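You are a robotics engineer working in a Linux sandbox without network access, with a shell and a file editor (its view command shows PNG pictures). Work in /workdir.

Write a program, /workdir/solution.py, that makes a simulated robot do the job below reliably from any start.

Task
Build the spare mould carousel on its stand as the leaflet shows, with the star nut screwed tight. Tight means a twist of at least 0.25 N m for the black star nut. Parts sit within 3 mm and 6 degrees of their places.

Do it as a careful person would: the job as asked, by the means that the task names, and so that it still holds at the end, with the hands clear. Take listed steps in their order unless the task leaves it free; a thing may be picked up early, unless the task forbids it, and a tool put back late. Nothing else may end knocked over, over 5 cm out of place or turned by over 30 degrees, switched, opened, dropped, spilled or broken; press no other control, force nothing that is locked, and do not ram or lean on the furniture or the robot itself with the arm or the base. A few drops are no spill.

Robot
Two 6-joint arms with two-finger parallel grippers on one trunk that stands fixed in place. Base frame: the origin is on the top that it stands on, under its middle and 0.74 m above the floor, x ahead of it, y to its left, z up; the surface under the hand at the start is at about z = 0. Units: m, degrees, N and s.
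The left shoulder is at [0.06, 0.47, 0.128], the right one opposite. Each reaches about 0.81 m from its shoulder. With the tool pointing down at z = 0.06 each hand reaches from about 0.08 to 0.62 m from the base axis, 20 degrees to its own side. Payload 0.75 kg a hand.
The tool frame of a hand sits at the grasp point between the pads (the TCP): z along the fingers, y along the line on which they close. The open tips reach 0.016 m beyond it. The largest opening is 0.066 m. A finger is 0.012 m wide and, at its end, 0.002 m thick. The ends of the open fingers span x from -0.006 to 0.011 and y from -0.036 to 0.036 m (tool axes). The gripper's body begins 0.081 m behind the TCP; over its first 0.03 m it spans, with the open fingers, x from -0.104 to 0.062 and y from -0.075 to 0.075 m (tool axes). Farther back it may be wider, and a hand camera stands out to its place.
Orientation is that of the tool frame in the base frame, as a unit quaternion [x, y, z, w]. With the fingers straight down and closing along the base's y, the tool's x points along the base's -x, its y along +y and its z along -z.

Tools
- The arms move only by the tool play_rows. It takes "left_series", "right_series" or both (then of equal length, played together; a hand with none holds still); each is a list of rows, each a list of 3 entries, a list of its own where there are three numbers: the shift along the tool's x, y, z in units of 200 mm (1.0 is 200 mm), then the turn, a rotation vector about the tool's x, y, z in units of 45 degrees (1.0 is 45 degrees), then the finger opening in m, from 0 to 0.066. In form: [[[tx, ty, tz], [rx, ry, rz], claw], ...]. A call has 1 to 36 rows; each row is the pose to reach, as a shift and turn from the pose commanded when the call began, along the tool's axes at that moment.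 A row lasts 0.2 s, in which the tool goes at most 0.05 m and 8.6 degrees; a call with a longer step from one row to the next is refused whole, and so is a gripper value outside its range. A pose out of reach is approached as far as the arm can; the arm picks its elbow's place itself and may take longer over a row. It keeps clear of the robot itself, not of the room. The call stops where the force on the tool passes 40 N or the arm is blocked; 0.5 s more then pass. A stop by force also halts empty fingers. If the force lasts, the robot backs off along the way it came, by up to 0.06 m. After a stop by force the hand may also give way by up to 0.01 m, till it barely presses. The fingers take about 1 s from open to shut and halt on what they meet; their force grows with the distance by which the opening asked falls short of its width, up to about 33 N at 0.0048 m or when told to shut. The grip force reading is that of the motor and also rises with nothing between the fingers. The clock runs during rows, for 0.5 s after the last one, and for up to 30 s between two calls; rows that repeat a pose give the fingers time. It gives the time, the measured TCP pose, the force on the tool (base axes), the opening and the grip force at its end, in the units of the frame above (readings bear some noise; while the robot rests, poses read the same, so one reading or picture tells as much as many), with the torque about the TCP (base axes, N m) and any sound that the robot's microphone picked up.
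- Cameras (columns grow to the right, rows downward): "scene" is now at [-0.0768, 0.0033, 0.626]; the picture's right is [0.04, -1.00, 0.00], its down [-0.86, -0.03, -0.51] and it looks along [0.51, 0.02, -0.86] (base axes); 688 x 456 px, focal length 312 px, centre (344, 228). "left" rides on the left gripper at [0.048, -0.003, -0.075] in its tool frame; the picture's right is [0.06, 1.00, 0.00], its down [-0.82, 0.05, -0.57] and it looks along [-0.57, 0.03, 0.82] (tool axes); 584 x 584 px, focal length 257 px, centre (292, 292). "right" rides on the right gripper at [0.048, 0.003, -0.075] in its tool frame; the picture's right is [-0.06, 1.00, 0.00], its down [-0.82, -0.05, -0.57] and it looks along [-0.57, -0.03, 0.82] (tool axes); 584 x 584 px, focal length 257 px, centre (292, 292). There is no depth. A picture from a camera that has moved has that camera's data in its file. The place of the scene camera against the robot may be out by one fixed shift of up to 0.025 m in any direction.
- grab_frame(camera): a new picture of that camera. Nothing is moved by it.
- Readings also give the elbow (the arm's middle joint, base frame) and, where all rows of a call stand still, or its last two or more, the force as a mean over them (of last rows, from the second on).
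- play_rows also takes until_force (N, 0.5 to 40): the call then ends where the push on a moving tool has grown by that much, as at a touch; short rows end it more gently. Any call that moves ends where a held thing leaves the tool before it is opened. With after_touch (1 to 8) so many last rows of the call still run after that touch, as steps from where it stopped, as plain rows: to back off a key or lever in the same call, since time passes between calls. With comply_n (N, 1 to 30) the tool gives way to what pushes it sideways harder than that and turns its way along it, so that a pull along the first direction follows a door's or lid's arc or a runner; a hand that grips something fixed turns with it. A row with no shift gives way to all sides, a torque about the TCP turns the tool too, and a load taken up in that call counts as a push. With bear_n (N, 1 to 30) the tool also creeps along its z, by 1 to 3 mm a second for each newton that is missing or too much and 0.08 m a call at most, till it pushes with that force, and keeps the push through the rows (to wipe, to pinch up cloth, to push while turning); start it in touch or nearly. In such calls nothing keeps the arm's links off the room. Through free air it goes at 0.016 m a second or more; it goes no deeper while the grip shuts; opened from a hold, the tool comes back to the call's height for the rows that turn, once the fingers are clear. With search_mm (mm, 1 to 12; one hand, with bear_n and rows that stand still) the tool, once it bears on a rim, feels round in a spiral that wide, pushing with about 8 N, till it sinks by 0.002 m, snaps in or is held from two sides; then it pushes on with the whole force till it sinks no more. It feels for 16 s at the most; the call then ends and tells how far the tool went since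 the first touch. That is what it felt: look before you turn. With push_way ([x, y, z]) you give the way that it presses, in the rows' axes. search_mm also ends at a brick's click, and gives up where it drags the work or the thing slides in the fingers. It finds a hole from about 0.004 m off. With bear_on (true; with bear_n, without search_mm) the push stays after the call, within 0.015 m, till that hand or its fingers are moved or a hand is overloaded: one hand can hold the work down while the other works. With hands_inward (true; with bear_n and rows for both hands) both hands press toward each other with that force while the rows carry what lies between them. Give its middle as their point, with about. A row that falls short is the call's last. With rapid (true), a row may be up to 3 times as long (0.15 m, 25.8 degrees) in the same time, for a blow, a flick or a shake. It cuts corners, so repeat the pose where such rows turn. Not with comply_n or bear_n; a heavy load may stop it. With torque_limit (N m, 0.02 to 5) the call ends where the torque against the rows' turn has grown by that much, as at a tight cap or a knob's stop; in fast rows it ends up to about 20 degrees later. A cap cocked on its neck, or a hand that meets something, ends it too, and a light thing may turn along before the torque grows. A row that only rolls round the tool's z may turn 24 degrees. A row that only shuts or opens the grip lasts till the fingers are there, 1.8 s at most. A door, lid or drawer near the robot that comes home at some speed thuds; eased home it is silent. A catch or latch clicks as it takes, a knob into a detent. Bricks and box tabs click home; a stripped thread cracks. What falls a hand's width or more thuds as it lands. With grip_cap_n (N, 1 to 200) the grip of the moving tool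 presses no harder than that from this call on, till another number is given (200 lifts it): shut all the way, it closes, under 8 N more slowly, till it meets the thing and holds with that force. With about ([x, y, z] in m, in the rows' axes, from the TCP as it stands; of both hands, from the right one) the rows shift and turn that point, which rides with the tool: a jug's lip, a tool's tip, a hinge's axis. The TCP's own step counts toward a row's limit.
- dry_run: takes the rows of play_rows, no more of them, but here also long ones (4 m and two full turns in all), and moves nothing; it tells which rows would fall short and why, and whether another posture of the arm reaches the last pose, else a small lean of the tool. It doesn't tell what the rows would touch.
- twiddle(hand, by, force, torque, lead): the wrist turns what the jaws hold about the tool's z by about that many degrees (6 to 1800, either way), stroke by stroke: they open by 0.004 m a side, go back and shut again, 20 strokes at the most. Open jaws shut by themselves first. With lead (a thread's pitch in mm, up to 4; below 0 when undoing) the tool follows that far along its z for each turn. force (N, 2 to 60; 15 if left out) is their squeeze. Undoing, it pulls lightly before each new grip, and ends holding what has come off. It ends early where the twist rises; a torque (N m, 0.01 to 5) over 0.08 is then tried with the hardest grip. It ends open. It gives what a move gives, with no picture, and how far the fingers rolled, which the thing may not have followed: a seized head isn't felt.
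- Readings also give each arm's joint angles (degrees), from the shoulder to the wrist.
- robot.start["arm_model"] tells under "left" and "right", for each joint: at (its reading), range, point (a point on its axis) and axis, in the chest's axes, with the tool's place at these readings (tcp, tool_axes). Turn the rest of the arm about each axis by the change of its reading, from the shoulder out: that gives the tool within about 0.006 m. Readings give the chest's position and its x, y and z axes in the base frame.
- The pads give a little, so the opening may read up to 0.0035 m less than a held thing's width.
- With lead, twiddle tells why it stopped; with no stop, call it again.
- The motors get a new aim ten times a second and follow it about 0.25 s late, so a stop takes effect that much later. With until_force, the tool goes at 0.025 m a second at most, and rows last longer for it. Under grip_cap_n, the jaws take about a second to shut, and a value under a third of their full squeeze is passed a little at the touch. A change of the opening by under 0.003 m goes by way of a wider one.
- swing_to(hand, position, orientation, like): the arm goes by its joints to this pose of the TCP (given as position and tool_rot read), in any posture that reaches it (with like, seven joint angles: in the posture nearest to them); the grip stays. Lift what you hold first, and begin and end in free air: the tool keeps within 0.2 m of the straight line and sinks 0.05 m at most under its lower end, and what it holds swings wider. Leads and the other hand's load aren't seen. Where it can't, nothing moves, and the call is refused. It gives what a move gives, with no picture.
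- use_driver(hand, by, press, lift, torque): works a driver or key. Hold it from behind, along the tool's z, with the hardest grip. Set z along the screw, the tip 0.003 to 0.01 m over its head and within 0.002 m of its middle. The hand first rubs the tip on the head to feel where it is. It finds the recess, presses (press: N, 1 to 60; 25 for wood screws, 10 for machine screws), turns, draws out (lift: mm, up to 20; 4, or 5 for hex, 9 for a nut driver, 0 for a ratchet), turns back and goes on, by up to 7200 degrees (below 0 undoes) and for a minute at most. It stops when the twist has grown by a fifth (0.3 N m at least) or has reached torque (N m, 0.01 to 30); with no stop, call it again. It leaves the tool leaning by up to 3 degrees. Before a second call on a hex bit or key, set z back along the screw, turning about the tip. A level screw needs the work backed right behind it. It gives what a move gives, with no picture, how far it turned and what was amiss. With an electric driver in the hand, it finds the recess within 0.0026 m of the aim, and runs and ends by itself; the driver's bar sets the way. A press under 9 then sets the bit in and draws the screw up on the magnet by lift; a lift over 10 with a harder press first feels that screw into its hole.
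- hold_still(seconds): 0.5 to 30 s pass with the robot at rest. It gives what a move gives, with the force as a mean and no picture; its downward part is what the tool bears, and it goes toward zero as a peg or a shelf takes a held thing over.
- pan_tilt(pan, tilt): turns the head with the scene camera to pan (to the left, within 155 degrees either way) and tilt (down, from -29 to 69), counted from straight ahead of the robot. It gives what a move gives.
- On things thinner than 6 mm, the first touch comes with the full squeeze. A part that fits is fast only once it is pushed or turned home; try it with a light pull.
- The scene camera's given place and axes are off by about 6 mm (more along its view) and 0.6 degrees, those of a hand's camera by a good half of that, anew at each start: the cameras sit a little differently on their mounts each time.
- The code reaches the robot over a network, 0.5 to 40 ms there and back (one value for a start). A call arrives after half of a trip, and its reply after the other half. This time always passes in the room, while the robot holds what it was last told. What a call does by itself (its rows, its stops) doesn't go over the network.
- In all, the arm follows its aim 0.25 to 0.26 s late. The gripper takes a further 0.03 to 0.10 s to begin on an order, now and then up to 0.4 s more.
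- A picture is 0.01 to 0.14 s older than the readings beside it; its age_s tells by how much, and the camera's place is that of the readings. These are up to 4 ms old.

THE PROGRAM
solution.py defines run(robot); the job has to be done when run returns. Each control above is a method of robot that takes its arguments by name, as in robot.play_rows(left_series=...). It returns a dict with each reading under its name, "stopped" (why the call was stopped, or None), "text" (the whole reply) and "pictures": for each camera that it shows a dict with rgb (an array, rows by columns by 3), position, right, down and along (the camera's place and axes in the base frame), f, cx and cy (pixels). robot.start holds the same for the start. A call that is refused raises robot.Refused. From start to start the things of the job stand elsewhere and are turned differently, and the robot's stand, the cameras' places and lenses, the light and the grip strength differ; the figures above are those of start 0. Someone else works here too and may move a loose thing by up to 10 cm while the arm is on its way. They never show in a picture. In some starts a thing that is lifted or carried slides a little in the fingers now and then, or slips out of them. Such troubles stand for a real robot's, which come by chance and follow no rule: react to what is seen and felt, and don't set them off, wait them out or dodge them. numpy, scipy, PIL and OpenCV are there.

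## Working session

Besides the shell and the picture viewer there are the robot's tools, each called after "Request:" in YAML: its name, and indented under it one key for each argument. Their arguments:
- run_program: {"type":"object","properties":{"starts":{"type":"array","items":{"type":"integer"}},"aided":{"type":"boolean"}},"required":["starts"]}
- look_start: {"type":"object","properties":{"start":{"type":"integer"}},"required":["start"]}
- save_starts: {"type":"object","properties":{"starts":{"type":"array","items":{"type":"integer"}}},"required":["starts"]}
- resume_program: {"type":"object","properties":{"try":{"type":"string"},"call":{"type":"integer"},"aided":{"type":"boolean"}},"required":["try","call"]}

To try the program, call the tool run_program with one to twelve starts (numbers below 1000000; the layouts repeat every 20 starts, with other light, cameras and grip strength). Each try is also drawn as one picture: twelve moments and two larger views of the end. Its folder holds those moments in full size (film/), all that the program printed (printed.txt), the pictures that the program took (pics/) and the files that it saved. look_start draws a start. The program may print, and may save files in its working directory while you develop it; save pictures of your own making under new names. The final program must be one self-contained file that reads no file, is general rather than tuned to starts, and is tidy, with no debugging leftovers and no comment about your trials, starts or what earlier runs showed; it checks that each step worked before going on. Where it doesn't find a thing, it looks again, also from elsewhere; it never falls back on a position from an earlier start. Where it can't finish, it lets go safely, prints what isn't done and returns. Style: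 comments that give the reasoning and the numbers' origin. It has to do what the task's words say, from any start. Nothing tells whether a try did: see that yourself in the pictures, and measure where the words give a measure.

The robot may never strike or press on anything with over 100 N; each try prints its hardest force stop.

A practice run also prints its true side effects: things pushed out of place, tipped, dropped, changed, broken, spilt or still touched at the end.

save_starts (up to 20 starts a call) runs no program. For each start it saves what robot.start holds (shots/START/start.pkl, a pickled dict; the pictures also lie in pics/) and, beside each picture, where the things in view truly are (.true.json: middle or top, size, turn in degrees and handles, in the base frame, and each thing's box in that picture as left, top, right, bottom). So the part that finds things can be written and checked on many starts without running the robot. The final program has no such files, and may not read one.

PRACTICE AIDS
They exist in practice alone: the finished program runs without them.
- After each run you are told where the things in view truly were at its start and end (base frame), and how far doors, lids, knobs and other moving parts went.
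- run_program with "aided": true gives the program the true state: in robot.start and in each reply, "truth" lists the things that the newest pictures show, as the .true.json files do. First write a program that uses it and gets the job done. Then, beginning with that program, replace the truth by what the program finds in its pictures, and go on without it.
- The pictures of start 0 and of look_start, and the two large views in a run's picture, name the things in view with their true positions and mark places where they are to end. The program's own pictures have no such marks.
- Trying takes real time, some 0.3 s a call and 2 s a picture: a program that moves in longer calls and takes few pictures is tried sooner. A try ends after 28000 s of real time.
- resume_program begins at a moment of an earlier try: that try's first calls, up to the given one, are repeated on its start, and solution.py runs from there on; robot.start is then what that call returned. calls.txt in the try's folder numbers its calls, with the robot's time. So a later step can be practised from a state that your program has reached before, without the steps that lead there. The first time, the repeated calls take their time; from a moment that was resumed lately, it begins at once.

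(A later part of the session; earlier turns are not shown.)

```bash
cd /workdir; cat src/d_arm.py
```

```text
# ---------------------------------------------------------------------------------------------------------------------
# The arms
# ---------------------------------------------------------------------------------------------------------------------

OPEN = 0.066
MASS = {RING: 0.14, PLATE: 0.45, CUP: 0.06, EJECTOR: 0.08, BELL: 0.08, NUT: 0.08}  # kg
# The hand cameras' nominal mounts in the tool frame: a rotation vector (degrees) and a place.
MOUNTS = {'left': ((-28.06, -26.44, 83.58), (0.048, -0.0027, -0.0744)),
          'right': ((-26.84, -28.55, 90.19), (0.0476, 0.0029, -0.0743))}


class Arm:
    """One arm. There are three sets of joint angles: the commanded, the read and the true ones.

    The read ones trail the command by the servo's sag and by friction, which follow() makes up for. The true ones
    differ from the read ones by fixed offsets and by the links' flex, which the calibration finds.
    """
    UPPER, FORE, HAND = (0.06, 0, 0.3), 0.3, 0.1997  # the links, from robot.start['arm_model']
    # Degrees of sag for each N m of the arm's own weight and of a load, and half the width of the band of friction.
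    SAG, LOAD_SAG = np.array([0, 0.15, 0.14, 0.6, 0.6, 0]), np.array([0, 0.216, 0.25, 1.55, 0.73, 0])
    FRICTION = np.array([0.13, 0.54, 0.43, 0.1, 0.15, 0.08])

    def __init__(self, robot, name):
        self.robot, self.name, self.side = robot, name, 1 if name == 'right' else -1
        model = robot.start['arm_model'][name]
        self.shoulder = np.add(model['point'][1], robot.start['chest position'])
        self.low, self.high = np.delete(model['range'], 2, 0).T  # the third of the seven readings is no joint
        self.errors = np.zeros(18)  # the joints' offsets (degrees) and flex (degrees per N m), and a step of the mount
        self.bracket = pose(Rotation.from_rotvec(MOUNTS[name][0], degrees=True).as_matrix(), MOUNTS[name][1])
        self.fix = pose()  # what the last picture showed to be amiss in the calibration, here and now
        self.claw = OPEN
        self.part = self.in_hand = self.width = None  # what it holds: the shape, its pose in the tool frame, its width
        self.measured = False  # whether the last picture showed that pose
        self.command = None
        self.bias, self.friction = np.zeros(6), self.FRICTION.copy()
        self.doubt = np.tile(np.diag([0.15, 0.06]) ** 2, (6, 1, 1))
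        self.note(robot.start)

    # -- kinematics

    @property
    def load(self):
        return MASS[self.part] if self.part else 0.0

    @property
    def mount(self):
        return self.bracket @ nudge(self.errors[12:])

    def links(self, q):
        upper = pose(at=self.shoulder) @ turn('z', self.side * q[..., 0]) @ turn('y', q[..., 1])
        elbow = upper @ shift(*self.UPPER) @ turn('y', q[..., 2] - 90)
        wrist = elbow @ turn('x', self.side * q[..., 3]) @ shift(self.FORE) @ turn('y', q[..., 4])
        return upper, elbow, wrist, wrist @ turn('x', self.side * q[..., 5]) @ shift(self.HAND) @ turn('y', 90)

    def forward(self, q):
        return self.links(q)[3]

    def backward(self, T):
        """The joint angles for a tool pose, with the elbow up and the wrist bent forward; nan out of reach."""
        wrist = T[..., :3, 3] - self.HAND * T[..., :3, 2] - self.shoulder
        far, upper = length(wrist), length(self.UPPER)
        with np.errstate(invalid='ignore'):
            at_shoulder = np.degrees(np.arccos((upper ** 2 + far ** 2 - self.FORE ** 2) / (2 * upper * far)))
            at_elbow = np.degrees(np.arccos((upper ** 2 + self.FORE ** 2 - far ** 2) / (2 * upper * self.FORE)))
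        crank = angle(np.array(self.UPPER), UP)
        waist, lean, bend = heading(wrist), angle(wrist, UP) - at_shoulder - crank, 180 - at_elbow + crank
        M = inverse(turn('z', waist) @ turn('y', lean + bend - 90)) @ T @ turn('y', -90)
        rest = np.degrees([np.arctan2(M[..., 1, 0], -M[..., 2, 0]), np.arccos(np.clip(M[..., 0, 0], -1, 1)),
                           np.arctan2(M[..., 0, 1], M[..., 0, 2])])
        return np.stack([self.side * waist, lean, bend, self.side * rest[0], rest[1], self.side * rest[2]], -1)

    def torques(self, q):
        """The joints' torques (N m) from the arm's own weight, and from 1 kg in the hand."""
        upper, elbow, wrist, tool = self.links(q)
        axes = np.stack([upper[..., :3, 1] * 0, upper[..., :3, 1], elbow[..., :3, 1], self.side * elbow[..., :3, 0],
                         wrist[..., :3, 1], self.side * tool[..., :3, 2]], -2)
        pivots = np.stack([T[..., :3, 3] for T in (upper, upper, elbow, wrist, wrist, wrist)], -2)

        def weight(T, *point):
            return (axes * np.cross((T @ shift(*point))[..., None, :3, 3] - pivots, -9.81 * UP)).sum(-1)

        # Masses (kg) that fit the measured sag; each loads only the joints before it.
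        own = (0.8 * weight(upper, 0.03, 0, 0.15) * (np.arange(6) < 2) + 0.75 * weight(elbow, 0.15) * (np.arange(6) < 3)
               + 0.9 * weight(tool, -0.015, 0, -0.11))
        return own, weight(tool, 0, 0, 0.02)

    def true(self, read, load):
        own, each = self.torques(read)
        return read + self.errors[:6] + self.errors[6:12] * (own + each * np.asarray(load)[..., None])

    def reading(self, true):
        read = true
        for _ in range(3):
            read = read + true - self.true(read, self.load)
        return read

    def sag(self, read):
        own, each = self.torques(read)
        return self.SAG * own + self.LOAD_SAG * each * self.load + self.bias

    def joints_for(self, T):
        return self.reading(self.backward(inverse(self.fix) @ T))

    def tool_at(self, read):
        return self.fix @ self.forward(self.true(read, self.load))

    @property
    def tool(self):
        return self.tool_at(self.read)

    def strain(self, q):
        """How awkward each posture is; inf where the arm cannot take it."""
        with np.errstate(invalid='ignore'):
            spare = np.minimum(q - self.low, self.high - q).min(-1)
            # Near full stretch and with a straight wrist, small moves of the tool take large ones of the joints.
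            spare = np.minimum(spare, np.minimum(q[..., 2] - 30, q[..., 4] - 12))
            return np.where(spare > 3, 4 / np.maximum(spare, 1) + (q[..., 3] / 120) ** 2 + (q[..., 5] / 250) ** 2, np.inf)

    # -- motion

    def note(self, reply):
        read = pose(Rotation.from_quat(reply[self.name + '_tool_rot']).as_matrix(), reply[self.name + '_position'])
        self.read = self.backward(read)  # finer than the joints' own readings
        self.opening = reply[self.name + '_width']
        return reply

    def take_command(self):
        """Rows count from the commanded pose. After a stop or a skill that is unknown, so it is set anew."""
        command = self.read - self.sag(self.read)
        T = self.forward(command)
        self.note(self.robot.swing_to(hand=self.name, position=T[:3, 3].tolist(), like=np.insert(command, 2, 0).tolist(),
                                      orientation=Rotation.from_matrix(T[:3, :3]).as_quat().tolist()))
        self.command = command

    def play(self, commands):
        """Send joint commands as rows, in as many calls as it takes."""
        while len(commands):
            steps = step_of(inverse(self.forward(self.command)) @ self.forward(commands[:36]))
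            steps = steps[:np.argmax(np.r_[length(steps[:, :3]) > np.radians(120), True])]
            self.rows(steps[:, 3:], np.degrees(steps[:, :3]))
            self.command, commands = commands[len(steps) - 1], commands[len(steps):]

    def rows(self, shifts, turns, **options):
        """Move from wherever the tool is commanded to be, in its own axes. True if a torque_limit has ended it."""
        rows = [[(s / 0.2).tolist(), (t / 45).tolist(), self.claw] for s, t in zip(*np.broadcast_arrays(shifts, turns))]
        self.command = None
        stopped = self.note(self.robot.play_rows(**{self.name + '_series': rows}, **options))['stopped']
        if self.part and (self.opening < self.width - 6 * MM or 'left the tool' in (stopped or '')):
            lost, self.part = self.part, None
            raise Trouble(f'the {lost.name} has slipped out of the fingers')
        if stopped and 'torque grew' not in stopped:
            raise Trouble(f'the {self.name} arm stopped: {stopped}')
        return bool(stopped)

    def rise(self, height):
        """Lift the tool straight up. With its command unknown it may be in touch, so that is not set anew here."""
        if self.command is None:
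            shares = np.r_[0, 0, np.linspace(0, 1, 2 + int(height / 0.012))]  # the fingers move first
            self.rows(shares[:, None] * height * UP @ self.tool[:3, :3], 0)
        else:
            self.follow(self.line(self.tool, shift(z=height) @ self.tool), speed=0.08, learn=not self.part)

    def roll(self, degrees, pace, **options):
        """Turn the tool about its z, by the pace (degrees) in each row. Only the last joint moves."""
        return self.rows(0, np.linspace(0, degrees, 2 + int(abs(degrees) / pace))[1:, None] * UP, **options)

    @property
    def rolled(self):
        """The last joint's angle, counted the way that a right-hand thread is tightened."""
        return self.side * self.read[5]

    def follow(self, way, speed=0.16, learn=True):
        """Go through these joint angles (closely spaced, as they are to read) at this speed in m/s."""
        if self.command is None:
            self.take_command()
        way = np.vstack([self.read, way])
        steps = step_of(inverse(self.forward(way[:-1])) @ self.forward(way[1:]))
        # A row lasts 0.2 s. 6 degrees a row leaves room for the lead below the limit of 8.6.
        rows = np.r_[0, np.cumsum(np.maximum(length(steps[:, 3:]) / (0.2 * speed), np.degrees(length(steps[:, :3])) / 6))]
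        count = int(rows[-1]) + 1
        shares = np.linspace(0, 1, count + 1) if count < 3 else np.r_[0, (np.arange(count + 1) + 0.5) / (count + 1), 1]
        q = np.stack([np.interp(shares * rows[-1], rows, column) for column in way.T], 1)
        # Each joint is led by its friction the way it has to go. The lead is kept till the joint has caught up and
        # then taken off, or the joint would creep on.
        sense = np.clip(np.diff(q, axis=0) / 0.02, -1, 1)
        level = q[1:] - self.sag(q[1:])
        led = level + self.friction * sense
        self.play(np.vstack([led, led[-1], led[-1], led[-1], level[-1]]))
        if learn:
            self.learn(self.read - q[-1], sense[-1], abs(q[-1] - q[0]))

    def learn(self, miss, sense, travel):
        """A Kalman step on each joint's sag and friction. The sag is less sure after a long way."""
        self.doubt[:, 0, 0] += min(0.1, 0.02 + 0.003 * travel.max()) ** 2
        for j in np.flatnonzero((abs(sense) == 1) & (travel > 0.2)):
            h = np.array([1, -sense[j]])
            gain = self.doubt[j] @ h / (h @ self.doubt[j] @ h + 0.15 ** 2)
            self.bias[j] += gain[0] * miss[j]
            self.friction[j] += gain[1] * miss[j]
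            self.doubt[j] -= np.outer(gain, h @ self.doubt[j])

    def line(self, start, goal):
        """The joint angles along a straight way of the tool."""
        step = step_of(inverse(start) @ goal)
        count = 2 + int(max(length(step[3:]) / 0.01, length(step[:3]) / 0.07))
        return self.joints_for(start @ nudge(np.linspace(0, 1, count)[1:, None] * step))

    def grip(self, claw):
        command, self.claw = self.command, float(claw)
        self.rows(np.zeros((3, 3)), 0)
        self.command = command
```

```bash
cd /workdir; cat src/e_world.py
```

```text
# ---------------------------------------------------------------------------------------------------------------------
# The map of the bench
# ---------------------------------------------------------------------------------------------------------------------

# How far a thing may be from its first guess: in tilt about x and y and in turn (degrees), then along x, y and z.
FLAT = (0.15, 0.15, 20, 0.05, 0.05, 0.3 * MM)   # it stands on the bench
PROPPED = (8, 8, 20, 0.05, 0.05, 5 * MM)        # it lies, and may lean on something
FITTED = (1.5, 1.5, 20, 2 * MM, 2 * MM, 2 * MM) # it was put into the carousel
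BENCH = np.array([(-0.1, -0.68), (0.8, 0.68)])  # the corners of what the arms can reach
PARTS_AREA = np.array([(-0.06, -0.56), (0.72, 0.56)])  # the part of it between the arms' feet and the side leaflets


def weights(slack):
    return 1 / np.r_[np.radians(slack[:3]), slack[3:]]


class Thing:
    """A thing for as long as it stays in one place."""

    def __init__(self, shape, T, slack, expected):
        self.shape, self.slack, self.step = shape, slack, np.zeros(6)
        self.expected = expected     # there was a reason to think it here before it was seen
        self.fixed = shape is STAND  # it cannot move, whatever a picture seems to show
        self.pivot = pose(at=carry(T, shape.middle[None])[0])
        self.local = inverse(self.pivot) @ T
        self.sightings, self.doubts = [], 0

    @property
    def T(self):
        return self.pivot @ nudge(self.step) @ self.local

    @property
    def middle(self):
        return self.pivot[:3, 3] + self.step[3:]

    @property
    def sure(self):
        """One sighting alone may be of a look-alike, such as the brass guide bush of the other kit."""
        return self.expected + len(self.sightings) > 1


class Clutter:
    """The heights of all that is not on the map by name. Space is free once a camera has looked through it."""
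    CELL = 0.008
    LEVELS = np.array([0, 10, 20, 35, 50, 70, 100, 130, 170, 220, 290]) * MM  # the leaflets end below the last

    def __init__(self):
        x, y = (np.arange(a, b, self.CELL) for a, b in BENCH.T)
        self.points = lattice(x, y, self.LEVELS).reshape(len(x), len(y), -1, 3)
        self.free = np.zeros(self.points.shape[:3], bool)
        self.suspect = np.zeros(self.points.shape[:2], bool)
        self.field = None

    def carve(self, view, depths):
        """depths: how far the sight is clear at each pixel, 0 where it ends on something unknown."""
        local = carry(inverse(view.T), self.points.reshape(-1, 3)).reshape(self.points.shape)
        uv = view.pixels(local)
        seen = view.inside(uv) & (local[..., 2] > 0.05) & ~view.at(view.fingers, uv)
        clear = view.at(depths, uv)
        self.free |= seen & (local[..., 2] < clear)
        self.suspect |= (seen & (clear == 0))[..., 0]
        self.field = None

    def heights(self):
        """Nothing here overhangs, so a column is free from its lowest free level on; two in a row must agree."""
        free = self.free.copy()
        free[..., :-1] &= self.free[..., 1:]
        free[..., 0] |= ~self.suspect
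        free[..., -1] = True
        return self.LEVELS[free.argmax(2)]

    def distance(self, points):
        if self.field is None:
            self.field = ndimage.distance_transform_edt(self.heights()[..., None] <= np.arange(46) * self.CELL, self.CELL)
        index = (points - np.r_[BENCH[0], 0]) / self.CELL
        return ndimage.map_coordinates(self.field, np.moveaxis(index, -1, 0), order=1, mode='nearest') - self.CELL / 2


class World:
    """Where the things are, and the calibration that makes all pictures of them agree."""
    KIT = {STAND: 1, PLATE: 1, RACK: 1, BELL: 1, CUP: 5, RING: 1, NUT: 1, EJECTOR: 5}
    # How far the arms' errors may go: the joints' offsets and flex, and the mount once the fingers have placed it.
    ARM_SLACK = np.r_[[2.5] * 6, 1e-3, 0.1, 0.1, 0.4, 0.4, 1e-3, np.radians([0.25] * 3), [0.5 * MM] * 3]
    SCENE_SLACK = (0.7, 0.7, 0.7, 0.015, 0.015, 0.015)

    def __init__(self, arms):
        self.arms = arms
        self.things = []   # those that are there now
        self.history = []  # these and those that have been moved since; their sightings still calibrate
        self.clutter = Clutter()
        self.scene_step = np.zeros(6)  # the head stays put, so all its pictures are off alike

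    def all(self, shape):
        return [t for t in self.things if t.shape is shape]

    def add(self, shape, T, slack, expected=True):
        self.things.append(Thing(shape, T, slack, expected))
        self.history.append(self.things[-1])
        return self.things[-1]

    def solids(self, without=()):
        return [(t.shape, t.T) for t in self.things if t not in without]

    def screens(self, view, shape, middle, without=(), extra=0.0):
        """The things that may stand between the camera and a thing there."""
        ray = middle - view.T[:3, 3]
        found = []
        for other, T in self.solids(without) + view.held:
            to = carry(T, other.middle[None])[0] - view.T[:3, 3]
            share = np.clip(to @ ray / (ray @ ray), 0, 1)
            if length(to - share * ray) < other.reach + share * (shape.reach + extra):
                found.append((other, T))
        return found

    # -- calibration

    def adjust(self):
        """Least squares over the arms' errors, each picture's own error and the things' poses."""
        marks = [t for t in self.history if t.sightings]
        pairs = [(k, s) for k, t in enumerate(marks) for s in t.sightings]
        if not pairs:
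            return
        sightings, mark_of = [s for _, s in pairs], np.array([k for k, _ in pairs])
        views = list({s.view: 0 for s in sightings})
        view_of = np.array([views.index(s.view) for s in sightings])
        arm_of = np.array([self.arms.index(v.arm) if v.arm else 0 for v in views])
        step_ids = np.array([k + 1 if v.arm else 0 for k, v in enumerate(views)])
        first_view, first_mark = 36, 36 + 6 * (len(views) + 1)
        x = np.concatenate([a.errors for a in self.arms] + [self.scene_step] + [v.step for v in views] + [t.step for t in marks])
        prior = np.concatenate([1 / self.ARM_SLACK] * 2 + [weights(self.SCENE_SLACK)]
                               + [weights((0.12,) * 3 + (0.6 * MM,) * 3) / (1 + 6 * v.load) for v in views]
                               + [weights(t.slack) for t in marks]) ** 2
        columns = np.hstack([18 * arm_of[view_of, None] + np.arange(18), first_view + 6 * step_ids[view_of, None] + np.arange(6),
                             first_mark + 6 * mark_of[:, None] + np.arange(6)])
        seen, roots = np.array([s.seen for s in sightings]), np.array([s.root for s in sightings])
        pivots, places = np.array([t.pivot for t in marks]), np.array([t.local for t in marks])
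        riders = [(arm, [k for k, v in enumerate(views) if v.arm is arm]) for arm in self.arms]

        def misses(x):
            cameras = np.array([v.given for v in views])
            for k, (arm, own) in enumerate(riders):
                arm.errors = x[18 * k:18 * k + 18]
                if own:
                    joints = arm.true(np.array([views[i].joints for i in own]), [views[i].load for i in own])
                    cameras[own] = arm.forward(joints) @ arm.mount
            cameras = cameras @ nudge(x[first_view:first_mark].reshape(-1, 6)[step_ids])
            mapped = inverse(pivots @ nudge(x[first_mark:].reshape(-1, 6)) @ places)
            return (roots @ step_of(mapped[mark_of] @ cameras[view_of] @ seen)[..., None])[..., 0]

        def slopes(x, miss):
            """Each sighting depends on 30 unknowns, so all those of one kind can be probed at once."""
            found = np.zeros((len(sightings), 6, 30))
            for k in range(30):
                probe = x.copy()
                probe[columns[:, k]] += 1e-6
                found[..., k] = (misses(probe) - miss) / 1e-6
            return sparse.csr_matrix((found.ravel(), np.repeat(columns, 6, 0).ravel(), 30 * np.arange(miss.size + 1)),
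                                     (miss.size, len(x)))

        for round_ in range(6):
            miss = misses(x)
            if round_ % 3 == 0:
                slope = slopes(x, miss)
            trust = np.repeat(1 / (1 + (miss ** 2).sum(1) / 16), 6)  # a sighting 4 sigma off counts half
            normal = (slope.T @ sparse.diags(trust) @ slope).toarray() + np.diag(prior)
            x = x - np.linalg.solve(normal, slope.T @ (trust * miss.ravel()) + prior * x)
        for s, miss in zip(sightings, misses(x)):
            s.miss = length(miss)
        steps = x[first_view:first_mark].reshape(-1, 6)
        self.scene_step = steps[0]
        for view, k in zip(views, step_ids):
            view.step = steps[k]
            view.place()
        for thing, step in zip(marks, x[first_mark:].reshape(-1, 6)):
            thing.step = step

    def align(self, view):
        """Turn a camera whose arm is not calibrated yet till the things' colours fall on the picture's."""
        skins = [view.skin(t.shape, t.T) for t in self.things]
        skins = [(carry(inverse(view.T), p[::1 + len(p) // 40]), c[::1 + len(p) // 40]) for p, c in skins if len(p) > 10]
        best = np.zeros(3)
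        for reach, pitch in ((7.5, 1.5), (1.5, 0.3)):
            turns = best + np.radians(lattice(*[span(reach, pitch)] * 3))
            poses = inverse(nudge(np.c_[turns, np.zeros_like(turns)]))
            score = sum(view.colour_match(view.pixels(carry(poses, p)), c) for p, c in skins) - 5 * length(turns) ** 2
            best = turns[score.argmax()]
        view.step = np.r_[best, 0, 0, 0]
        view.place()

    # -- seeing

    def track(self, view, thing, reach=0.009):
        """Look for a thing about where the map has it. None if too little of it is in sight to tell."""
        local = carry(inverse(view.T), thing.middle[None])
        if local[0, 2] < 0.02 or not view.inside(view.pixels(local), -thing.shape.reach / local[0, 2] * view.f)[0]:
            return None
        others = self.screens(view, thing.shape, thing.middle, [thing], reach)
        pitch = max(2 * length(local[0]) / view.f, reach / 8)
        shifts = lattice(span(reach, pitch), span(reach, pitch), [0])
        score, T = best_shift(view, thing.shape, thing.T, shifts, others)
        sighting = fit(view, thing.shape, T, others, slack=tuple(np.hypot(thing.slack, (2, 2, 0, 0, 0, 0.006))))
        return sighting if sighting and sighting.shown > 0.25 else None

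    def vanished(self, view, thing):
        """Whether the picture shows the bench where the thing should be."""
        points, _ = view.skin(thing.shape, thing.T, self.screens(view, thing.shape, thing.middle, [thing]))
        return len(points) > 0.15 * len(thing.shape.skin) and view.at(view.colour['bench'], view.project(points)).mean() > 0.5

    def cover(self, view, grow):
        return view.cover(self.solids() + view.held, grow)

    def lacking(self, view, shape):
        """Whether there is more to find. A doubtful thing from an earlier picture does not end the search."""
        counted = [t for t in self.all(shape) if t.sure or t.expected or t.sightings[0].view is view]
        return len(counted) + sum(s is shape for s, _ in view.held) < self.KIT[shape]

    def seeds(self, view, shape, known):
        """Rays to patches of the shape's colour that lie on the bench and that no known thing accounts for."""
        colour, radius, mark = shape.mark
        eye = view.T[:3, 3]
        z = carry(shape.rests[0][0], mark[None])[0, 2]
        x, y = (np.arange(a, b, 0.004) for a, b in PARTS_AREA.T)
        local = carry(inverse(view.T), lattice(x, y, [z]))
        uv = view.pixels(local)
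        patch = view.at(view.colour[colour] & ~known & ~view.fingers, uv) & view.inside(uv) & (local[:, 2] > 0.03)
        patch &= length(local) < 2 * (eye[2] - z)  # seen from under 30 degrees, things are too much alike
        size = max(3, int(1.6 * radius / 0.004))
        share = ndimage.gaussian_filter(patch.reshape(len(x), len(y)).astype(np.float32), size / 3, mode='constant')
        found, ground = [], view.colour['bench'] | known | view.fingers
        for i, j in zip(*np.nonzero((share == ndimage.maximum_filter(share, size)) & (share > 0.15))):
            # A drawing on a leaflet has no bench round it.
            if view.at(ground, view.project(circle(1.3 * radius + 0.01, 24) + [x[i], y[j], 0])).mean() > 0.4:
                found.append((share[i, j], np.array([x[i], y[j], z]) - eye))
        return [ray for _, ray in sorted(found, key=lambda f: -f[0])[:12]]

    def identify(self, view, shape, ray):
        """The best sighting of the shape in any of its ways to lie, with its patch of colour on this ray."""
        eye, reach = view.T[:3, 3], 0.008 + 0.15 * shape.reach
        pitch = max(1.5 * length(ray) / view.f, reach / 6)
        shifts, coarse = (lattice(span(reach, p), span(reach, p), [0]) for p in (pitch, reach / 2))
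        others = self.screens(view, shape, eye + ray, extra=shape.reach)
        fits = []
        for rests in shape.rests:
            marks = carry(rests, shape.mark[2][None])[:, 0]
            starts = pose(at=(eye + ray * (marks[:, 2:] - eye[2]) / ray[2] - marks) * [1, 1, 0]) @ rests
            uv = view.project(carry(starts, shape.skin[::2])[:, None] + coarse[:, None])
            rough = view.colour_match(uv, shape.colours[::2]).max(1)
            if rough.max() > 0.4:
                fits.append(best_fit(view, shape, starts[np.argsort(-rough)[:10]], shifts, others, 2, slack=(5, 5, 10, 0.02, 0.02, 0.01)))
        return max((s for s in fits if s and s.shown > 0.45), key=lambda s: s.merit, default=None)

    def detect(self, view, shape):
        """Put the things of this shape on the map that the picture shows for the first time."""
        known = self.cover(view, 2) > 0
        for ray in self.seeds(view, shape, known):
            if not self.lacking(view, shape):
                break
            if view.at(known, view.project(view.T[None, :3, 3] + ray))[0]:
                continue
            sighting = self.identify(view, shape, ray)
            if sighting and self.convincing(sighting, known):
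                self.enter(sighting)
                known = self.cover(view, 2) > 0

    @staticmethod
    def convincing(sighting, known):
        """A true part is all there is in its place: just outside its outline the bench shows, or a known thing."""
        view = sighting.view
        inner, outer = (view.cover([(sighting.shape, sighting.T)], grow) > 0 for grow in (2, 5))
        band = outer & ~inner & ~known & ~view.fingers
        return (sighting.edges > 0.6 and sighting.colours > 0.65 and sighting.shown > 0.45
                and (band & view.colour['bench']).sum() >= 0.7 * band.sum() - 10)

    def detect_fallen(self, view, shape):
        """A part that has fallen may lie any way up and on anything. It is sought wherever its colour is unexplained."""
        colour, radius, mark = shape.mark
        eye = view.T[:3, 3]
        covered = [t for t in self.things if t.fixed and t.shape is RING]
        alike = [(s, T) for s, T in self.solids(covered) + view.held if colour in (s.mark[0], *s.colours)]
        patch = ndimage.binary_opening(view.colour[colour] & ~view.fingers & (view.cover(alike, 2) == 0), iterations=2)
        labels, count = ndimage.label(patch)
        areas = np.bincount(labels.ravel())[1:]
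        # Its axis points any way: even steps of about 16 degrees over the sphere.
        k = np.arange(160)
        turns = turn('z', 137.5 * k) @ turn('y', np.degrees(np.arccos(1 - k / 79.5)))
        if shape.period:
            turns = (turns[:12 if shape is PLATE else 160, None] @ turn('z', np.arange(0, shape.period, 15))).reshape(-1, 4, 4)
        fits = []
        for label in np.argsort(-areas)[:12]:
            middle = np.array(ndimage.center_of_mass(labels == label + 1))[::-1]
            ray = view.T[:3, :3] @ np.r_[(middle - view.centre) / view.f, 1]
            for height in np.arange(0.015, 0.15, 0.03):
                spot = eye + ray * (height - eye[2]) / min(ray[2], -0.4)
                size = radius * view.f / length(spot - eye)
                if (0.15 < areas[label] / (np.pi * size ** 2) < 3 and ray[2] < -0.4 and (abs(spot[:2] - PARTS_AREA.mean(0))
                                                                                         < np.ptp(PARTS_AREA, axis=0) / 2).all()):
                    fits += self.fit_anyhow(view, shape, pose(at=spot) @ turns @ pose(at=-mark))
        known = self.cover(view, 2) > 0
        best = max((s for s in fits if self.convincing(s, known)), key=lambda s: s.merit, default=None)
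        if best:
            self.enter(best)

    def fit_anyhow(self, view, shape, starts):
        """Sightings from the likeliest of these poses. A part has to rest on something and cannot be inside it."""
        def gap(poses):
            hull = carry(poses, shape.hull[::2])
            return np.min([hull[..., 2]] + [s.distance(carry(inverse(T), hull)) for s, T in near], 0).min(-1)

        middle = carry(starts[0], shape.mark[2][None])[0]
        near = [(s, T) for s, T in self.solids() if s.distance(carry(inverse(T), middle[None]))[0] < 2 * shape.reach]
        starts = starts[abs(gap(starts)) < 0.016]
        if not len(starts):
            return []
        across = lattice(span(0.4 * shape.mark[1], 0.08 * shape.mark[1]), span(0.4 * shape.mark[1], 0.08 * shape.mark[1]), [0])
        shifts, others = across @ view.T[:3, :3].T, self.screens(view, shape, middle)
        uv = view.project(carry(starts, shape.skin[::2])[:, None] + shifts[::3, None])
        rough = view.colour_match(uv, shape.colours[::2]).max(1)
        best = rough.max() > 0.55 and best_fit(view, shape, starts[np.argsort(-rough)[:40]], shifts, others, 4,
                                               slack=(12, 12, 12, 0.02, 0.02, 0.02), reaches=(8, 5, 3.5, 2.5, 2, 2))
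        return [best] if best and abs(gap(best.T)) < 0.01 else []

    def enter(self, sighting, expected=False):
        """A new thing. If it stands flat, the bench fixes its height and tilt."""
        shape, T = sighting.shape, sighting.T
        flat = aligned(T, UP * np.sign(T[2, 2]))
        flat[2, 3] = shape.height * (T[2, 2] < 0)
        if shape is not EJECTOR and angle(T[:3, 2], flat[:3, 2]) < 6 and abs(T[2, 3] - flat[2, 3]) < 0.004 + 0.04 * sighting.range:
            thing = self.add(shape, flat, FLAT, expected)
        else:
            thing = self.add(shape, T, PROPPED, expected)
        thing.sightings.append(sighting)
        return thing

    def carve(self, view):
        bench = cv2.erode(cv2.morphologyEx(view.colour['bench'].astype(np.uint8), cv2.MORPH_CLOSE, np.ones((2, 2))), np.ones((3, 3)))
        self.clutter.carve(view, np.where(bench > 0, 9, self.cover(view, 4)))

    def observe(self, view, wanted=None, thorough=False):
        """Bring the map and the calibration up to date with a picture. Returns the things' sightings in it.

        wanted: a thing that has to show in this picture, if it is still there
        thorough: also look for parts that do not lie on the bench in one of their usual ways
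        """
        if not view.arm:
            view.step = self.scene_step
            view.place()
        for thing in list(self.things):
            sighting = self.track(view, thing)
            if sighting and sighting.good:
                thing.doubts = 0
                # The sharpest sightings are kept, and the newest.
                thing.sightings = sorted(thing.sightings, key=lambda s: s.range * (s.view.arm is not None))[:9] + [sighting]
            elif thing is wanted:
                self.things.remove(thing)
            elif sighting and not thing.fixed:
                thing.doubts += sighting.shown > 0.6 and sighting.range < 0.4
                if self.vanished(view, thing) or thing.doubts > np.clip(len(thing.sightings) - 1, 0, 2):
                    self.things.remove(thing)
        self.adjust()
        count = len(self.history)
        for thing, sighting in self.seen_in(view).items():
            if sighting.miss > 6 and sighting.edges > 0.7 and sighting.range < 0.25 and not thing.fixed and thing.shape is not RACK:
                thing.sightings.remove(sighting)  # it has been nudged
                self.things.remove(thing)
                self.enter(sighting, expected=True)
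        for shape in self.KIT:
            if self.lacking(view, shape):
                self.detect(view, shape)
            if thorough and shape in MASS and self.lacking(view, shape):
                self.detect_fallen(view, shape)
        if len(self.history) > count:
            self.adjust()
        return self.seen_in(view)

    def seen_in(self, view):
        return {t: t.sightings[-1] for t in self.things if t.sightings and t.sightings[-1].view is view}
```

```bash
cd /workdir; cat src/f_plan.py
```

```text
# ---------------------------------------------------------------------------------------------------------------------
# Planning
# ---------------------------------------------------------------------------------------------------------------------

PAD = np.array([3, 0, 16.5]) * MM  # the middle of the fingertips in the tool frame
HOVER = 0.045                      # how far before a grasp the hand stops to look
PLAYS = (7 * MM, 3.5 * MM)         # the gap between each open finger and the part: as a rule, and in tight places


def gripper_balls():
    """The gripper as balls (x, y, z, radius): one finger, with y counted from its pad, and the body."""
    finger = []
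    for z in np.array([15.5, 11, 5, -2, -10, -20, -32, -46, -62]) * MM:
        x0, x1, y0, y1 = (np.interp(-z, -FINGER[:, 0], column) for column in FINGER.T[1:])
        r = (y1 - y0) / 2
        finger += [(x, y0 + r, z, r) for x in np.linspace(x0 + r, x1 - r, 3)]
    body = [(x, y, -95, 15) for x in (-9, 9) for y in np.linspace(-62, 62, 8)]    # the fingers' rail
    body += [(53, 0, -90, 16), (32, 0, -96, 14), (-28, 0, -95, 16), (-52, 0, -112, 18)]  # the hand camera, brackets
    body += [(x, y, z, 19) for x in (-80, -102) for y in (-9, 9) for z in (-118, -138)]  # the unused depth camera
    body += [(0, 0, z, 34) for z in (-130, -165, -200)]                           # the wrist
    return np.array(finger), np.array(body) * MM


FINGER_BALLS, BODY_BALLS = gripper_balls()


class Grip:
    """A way to hold a part: across its axis at this height and width (mm), the axis this far from the fingertips.

    With a tilt the tool leans by that much from the axis; above 0 its camera is on the low side, where it sees most.
    """

    def __init__(self, height, width, bite, tilt, cost=0.0, centre=PAD[0]):
        self.width, self.tilt, self.cost = width * MM, tilt, cost
        self.pose = shift(z=height * MM) @ pointing(0, tilt) @ shift(-centre, 0, bite * MM - PAD[2])


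def grips(height, width, bite, tilts, best=15, cost=0.0):
    return [Grip(height, width, bite, t, cost + ((t - best) / 45) ** 2) for t in tilts]


UPRIGHT_TILTS = (-15, 0, 15, 30)
LYING_TILTS = (-45, 45, 60, 90, -90, 120, 135)
GRIPS = {
    RING: grips(6, 49.5, 3.5, (0, 12, 25), best=20),
    PLATE: grips(24, 40, 9, (0, 15, 25), best=5),
    CUP: grips(35, 56, 8, UPRIGHT_TILTS + LYING_TILTS) + grips(22, 56, 6, (180, 160, -135)),
    EJECTOR: grips(55.5, 32.4, 5, (0, 20, 35, 45, 55, 65, 77, 90, 105, 120, -35, -45, -55, -77, -105, 180), best=40)
    + grips(42, 7.8, 3, (77, 100, -77, -100), best=77, cost=2),
    BELL: grips(41, 54, 6, UPRIGHT_TILTS + LYING_TILTS, best=5) + grips(22, 54, 6, (180, 160, -135)),
    NUT: [Grip(11, 45, 6, 0, centre=0)] + grips(11, 45, 5, (20, 45, 90, 135, 180), cost=2),
}


class Seat:
    """Where a part is to go. It comes down its own axis, and the heights count from its final pose.

    entry: where it hangs clear of everything for a last look
    gates: where it meets a rim on which it may catch, highest first
    drop: where it is let go
    base: the thing that it goes on or in
    """

    def __init__(self, T, entry, gates=(), drop=0.0, base=None):
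        self.T, self.entry, self.gates, self.drop, self.base = T, entry, gates, drop, base


def level(T):
    """A round thing's pose, turned about its axis till its y is level."""
    across = np.cross(UP, T[:3, 2])
    if length(across) < 0.1:
        return T
    across /= length(across)
    return pose(np.stack([np.cross(across, T[:3, 2]), across, T[:3, 2]], 1), T[:3, 3])


class Planner:
    """Finds postures and ways among the things on the map, given as a list of (shape, pose), and the clutter."""

    def __init__(self, world, solids):
        self.world, self.solids = world, solids

    def distance(self, points, reach):
        """From each point to the nearest obstacle but the bench; exact up to the reach."""
        flat = points.reshape(-1, 3)
        out = self.world.clutter.distance(flat) - 2 * MM
        for shape, T in self.solids:
            offset = flat - carry(T, shape.middle[None])
            near = np.flatnonzero(np.einsum('ij,ij->i', offset, offset) < (shape.reach + reach) ** 2)
            out[near] = np.minimum(out[near], shape.distance(carry(inverse(T), flat[near])))
        return out.reshape(points.shape[:-1])

    @staticmethod
    def balls(opening):
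        finger = FINGER_BALLS + [0, opening / 2, 0, 0]
        return np.vstack([finger, finger * [1, -1, 1, 1], BODY_BALLS])

    def room(self, tools, opening):
        """The gripper's room at each pose: 0 where it may touch something, 1 and more where it has plenty."""
        balls = self.balls(opening)
        centres = carry(tools, balls[:, :3])
        # The fingertips are placed to a millimetre; farther back, errors of the map and of the tilt add up.
        least, plenty = (np.interp(-balls[:, 2], [0, 0.08], ends) * MM for ends in ([0.5, 3], [8, 22]))
        gaps = np.minimum(self.distance(centres, 0.06), centres[..., 2] + np.where(balls[:, 2] > 0, 6 * MM, 0)) - balls[:, 3]
        above = (centres[..., 2] > balls[:, 3]).all(-1)
        return np.where(above, ((gaps - least) / plenty).min(-1), -1)

    def costs(self, arm, tools, opening, own):
        """The cost of each short way, given as poses of the tool along the last axis but two.

        own: the shape that is between the fingers and its poses, which the open fingers have to clear
        """
        out = np.full(tools.shape[:-3], np.inf)
        chosen = tools[..., 0, 2, 2] < -0.35  # the fingers point at least 20 degrees down
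        q = arm.backward(tools[chosen])
        steady = abs(np.diff(q, axis=-2)).max((-1, -2)) < 40
        out[chosen] = np.where(steady, arm.strain(q).max(-1), np.inf)
        chosen = np.isfinite(out)
        if chosen.any():
            room = np.minimum(self.room(tools[chosen], opening).min(-1), 1)
            shape, poses = own
            balls = self.balls(opening)
            local = carry(inverse(np.broadcast_to(poses, tools[..., 0, :, :].shape)[chosen]) @ tools[chosen][:, 0], balls[:, :3])
            room[(shape.distance(local) - balls[:, 3]).min(-1) < 0.5 * MM] = -1
            out[chosen] += np.where(room > 0, 4 * (1 - room) ** 2, np.inf)
        return out

    @staticmethod
    def turns(shape):
        """The turns about a part's axis at which it may be gripped. The nut's hollows take the pads."""
        return turn('z', {PLATE: np.arange(0, 360, 6), NUT: np.arange(0, 360, 60)}.get(shape, np.arange(0, 360, 15)))

    def picks(self, arm, shape, poses, grip, play=PLAYS[0]):
        """The tool's poses and their costs for gripping a part at each of these poses from each side."""
        tools = poses[:, None] @ self.turns(shape) @ grip.pose
        ways = [tools @ shift(z=-back) for back in (0, HOVER / 3, HOVER)] + [shift(z=0.04) @ tools]
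        costs = self.costs(arm, np.stack(ways, 2), min(OPEN, grip.width + 2 * play), (shape, poses[:, None]))
        return tools, costs + grip.cost + 0.5 * (tools[..., 2, 1] / 0.5) ** 2  # the jaws had best close level

    def places(self, arm, shape, seats, in_part, width, turns=None):
        """The same for setting it on each of these seats, turned each way, with the tool at this pose in its frame."""
        poses = np.array([shift(z=s.drop) @ s.T for s in seats])[:, None] @ (self.turns(shape) if turns is None else turns)
        heights = np.array([np.linspace(0, s.entry - s.drop, 4) for s in seats])
        tools = poses @ in_part
        return tools, self.costs(arm, shift(z=heights[:, None]) @ tools[:, :, None], min(OPEN, width + 8 * MM), (shape, poses))

    def way(self, arm, goal):
        """Joint angles from here to the goal, no higher than it takes to have room: a part may slip."""
        start, end = arm.read, arm.joints_for(goal)
        if not np.isfinite(end).all():
            raise Trouble('out of reach')

        def raised(q, height):
            T = arm.tool_at(q)
            inward = (arm.shoulder - T[:3, 3]) * [1, 1, 0]
            for share in (0, 0.05, 0.1, 0.2, 0.3):
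                up = arm.joints_for(pose(at=share * inward + UP * max(height - T[2, 3], 0)) @ T)
                if np.isfinite(arm.strain(up)) and abs(up - q).max() < 70:
                    return up
            return q - [0, min(35, 110 * max(height - T[2, 3], 0)), 0, 0, 0, 0]  # leaning back always lifts

        best = (np.inf, None)
        for height in [0] + list(np.arange(min(arm.tool[2, 3], goal[2, 3]) + 0.02, 0.36, 0.025)):
            corners = [start, raised(start, height), raised(end, height), end]
            q = np.vstack([np.linspace(a, b, 2 + int(abs(b - a).max() / 2.5))[1:] for a, b in zip(corners, corners[1:])])
            tools = arm.tool_at(q)
            room = self.room(tools, arm.opening)
            _, elbow, wrist, _ = arm.links(q)
            forearm = np.linspace(wrist[:, :3, 3], elbow[:, :3, 3], 6, axis=1)[:, :4]
            room = np.minimum(room, (self.distance(forearm, 0.06).min(1) - 0.03) / 0.02)
            if arm.part:
                hull = carry(tools @ arm.in_hand, arm.part.hull)
                room = np.minimum(room, np.minimum(self.distance(hull, 0.03), hull[..., 2]).min(1) / 0.02)
            # Near its ends a way cannot have more room than they have.
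            tips = tools[:, :3, 3]
            wanted = np.minimum(1, np.minimum(*(room[k] - 0.15 + length(tips - tips[k]) / 0.12 for k in (0, -1))))
            lack = np.maximum(wanted - room, 0).max()
            if lack < best[0]:
                best = (lack, q, ((room < 0) & (room < wanted)).any())
            if lack == 0:
                break
        if best[2]:
            raise Trouble('no free way')
        return best[1]
```

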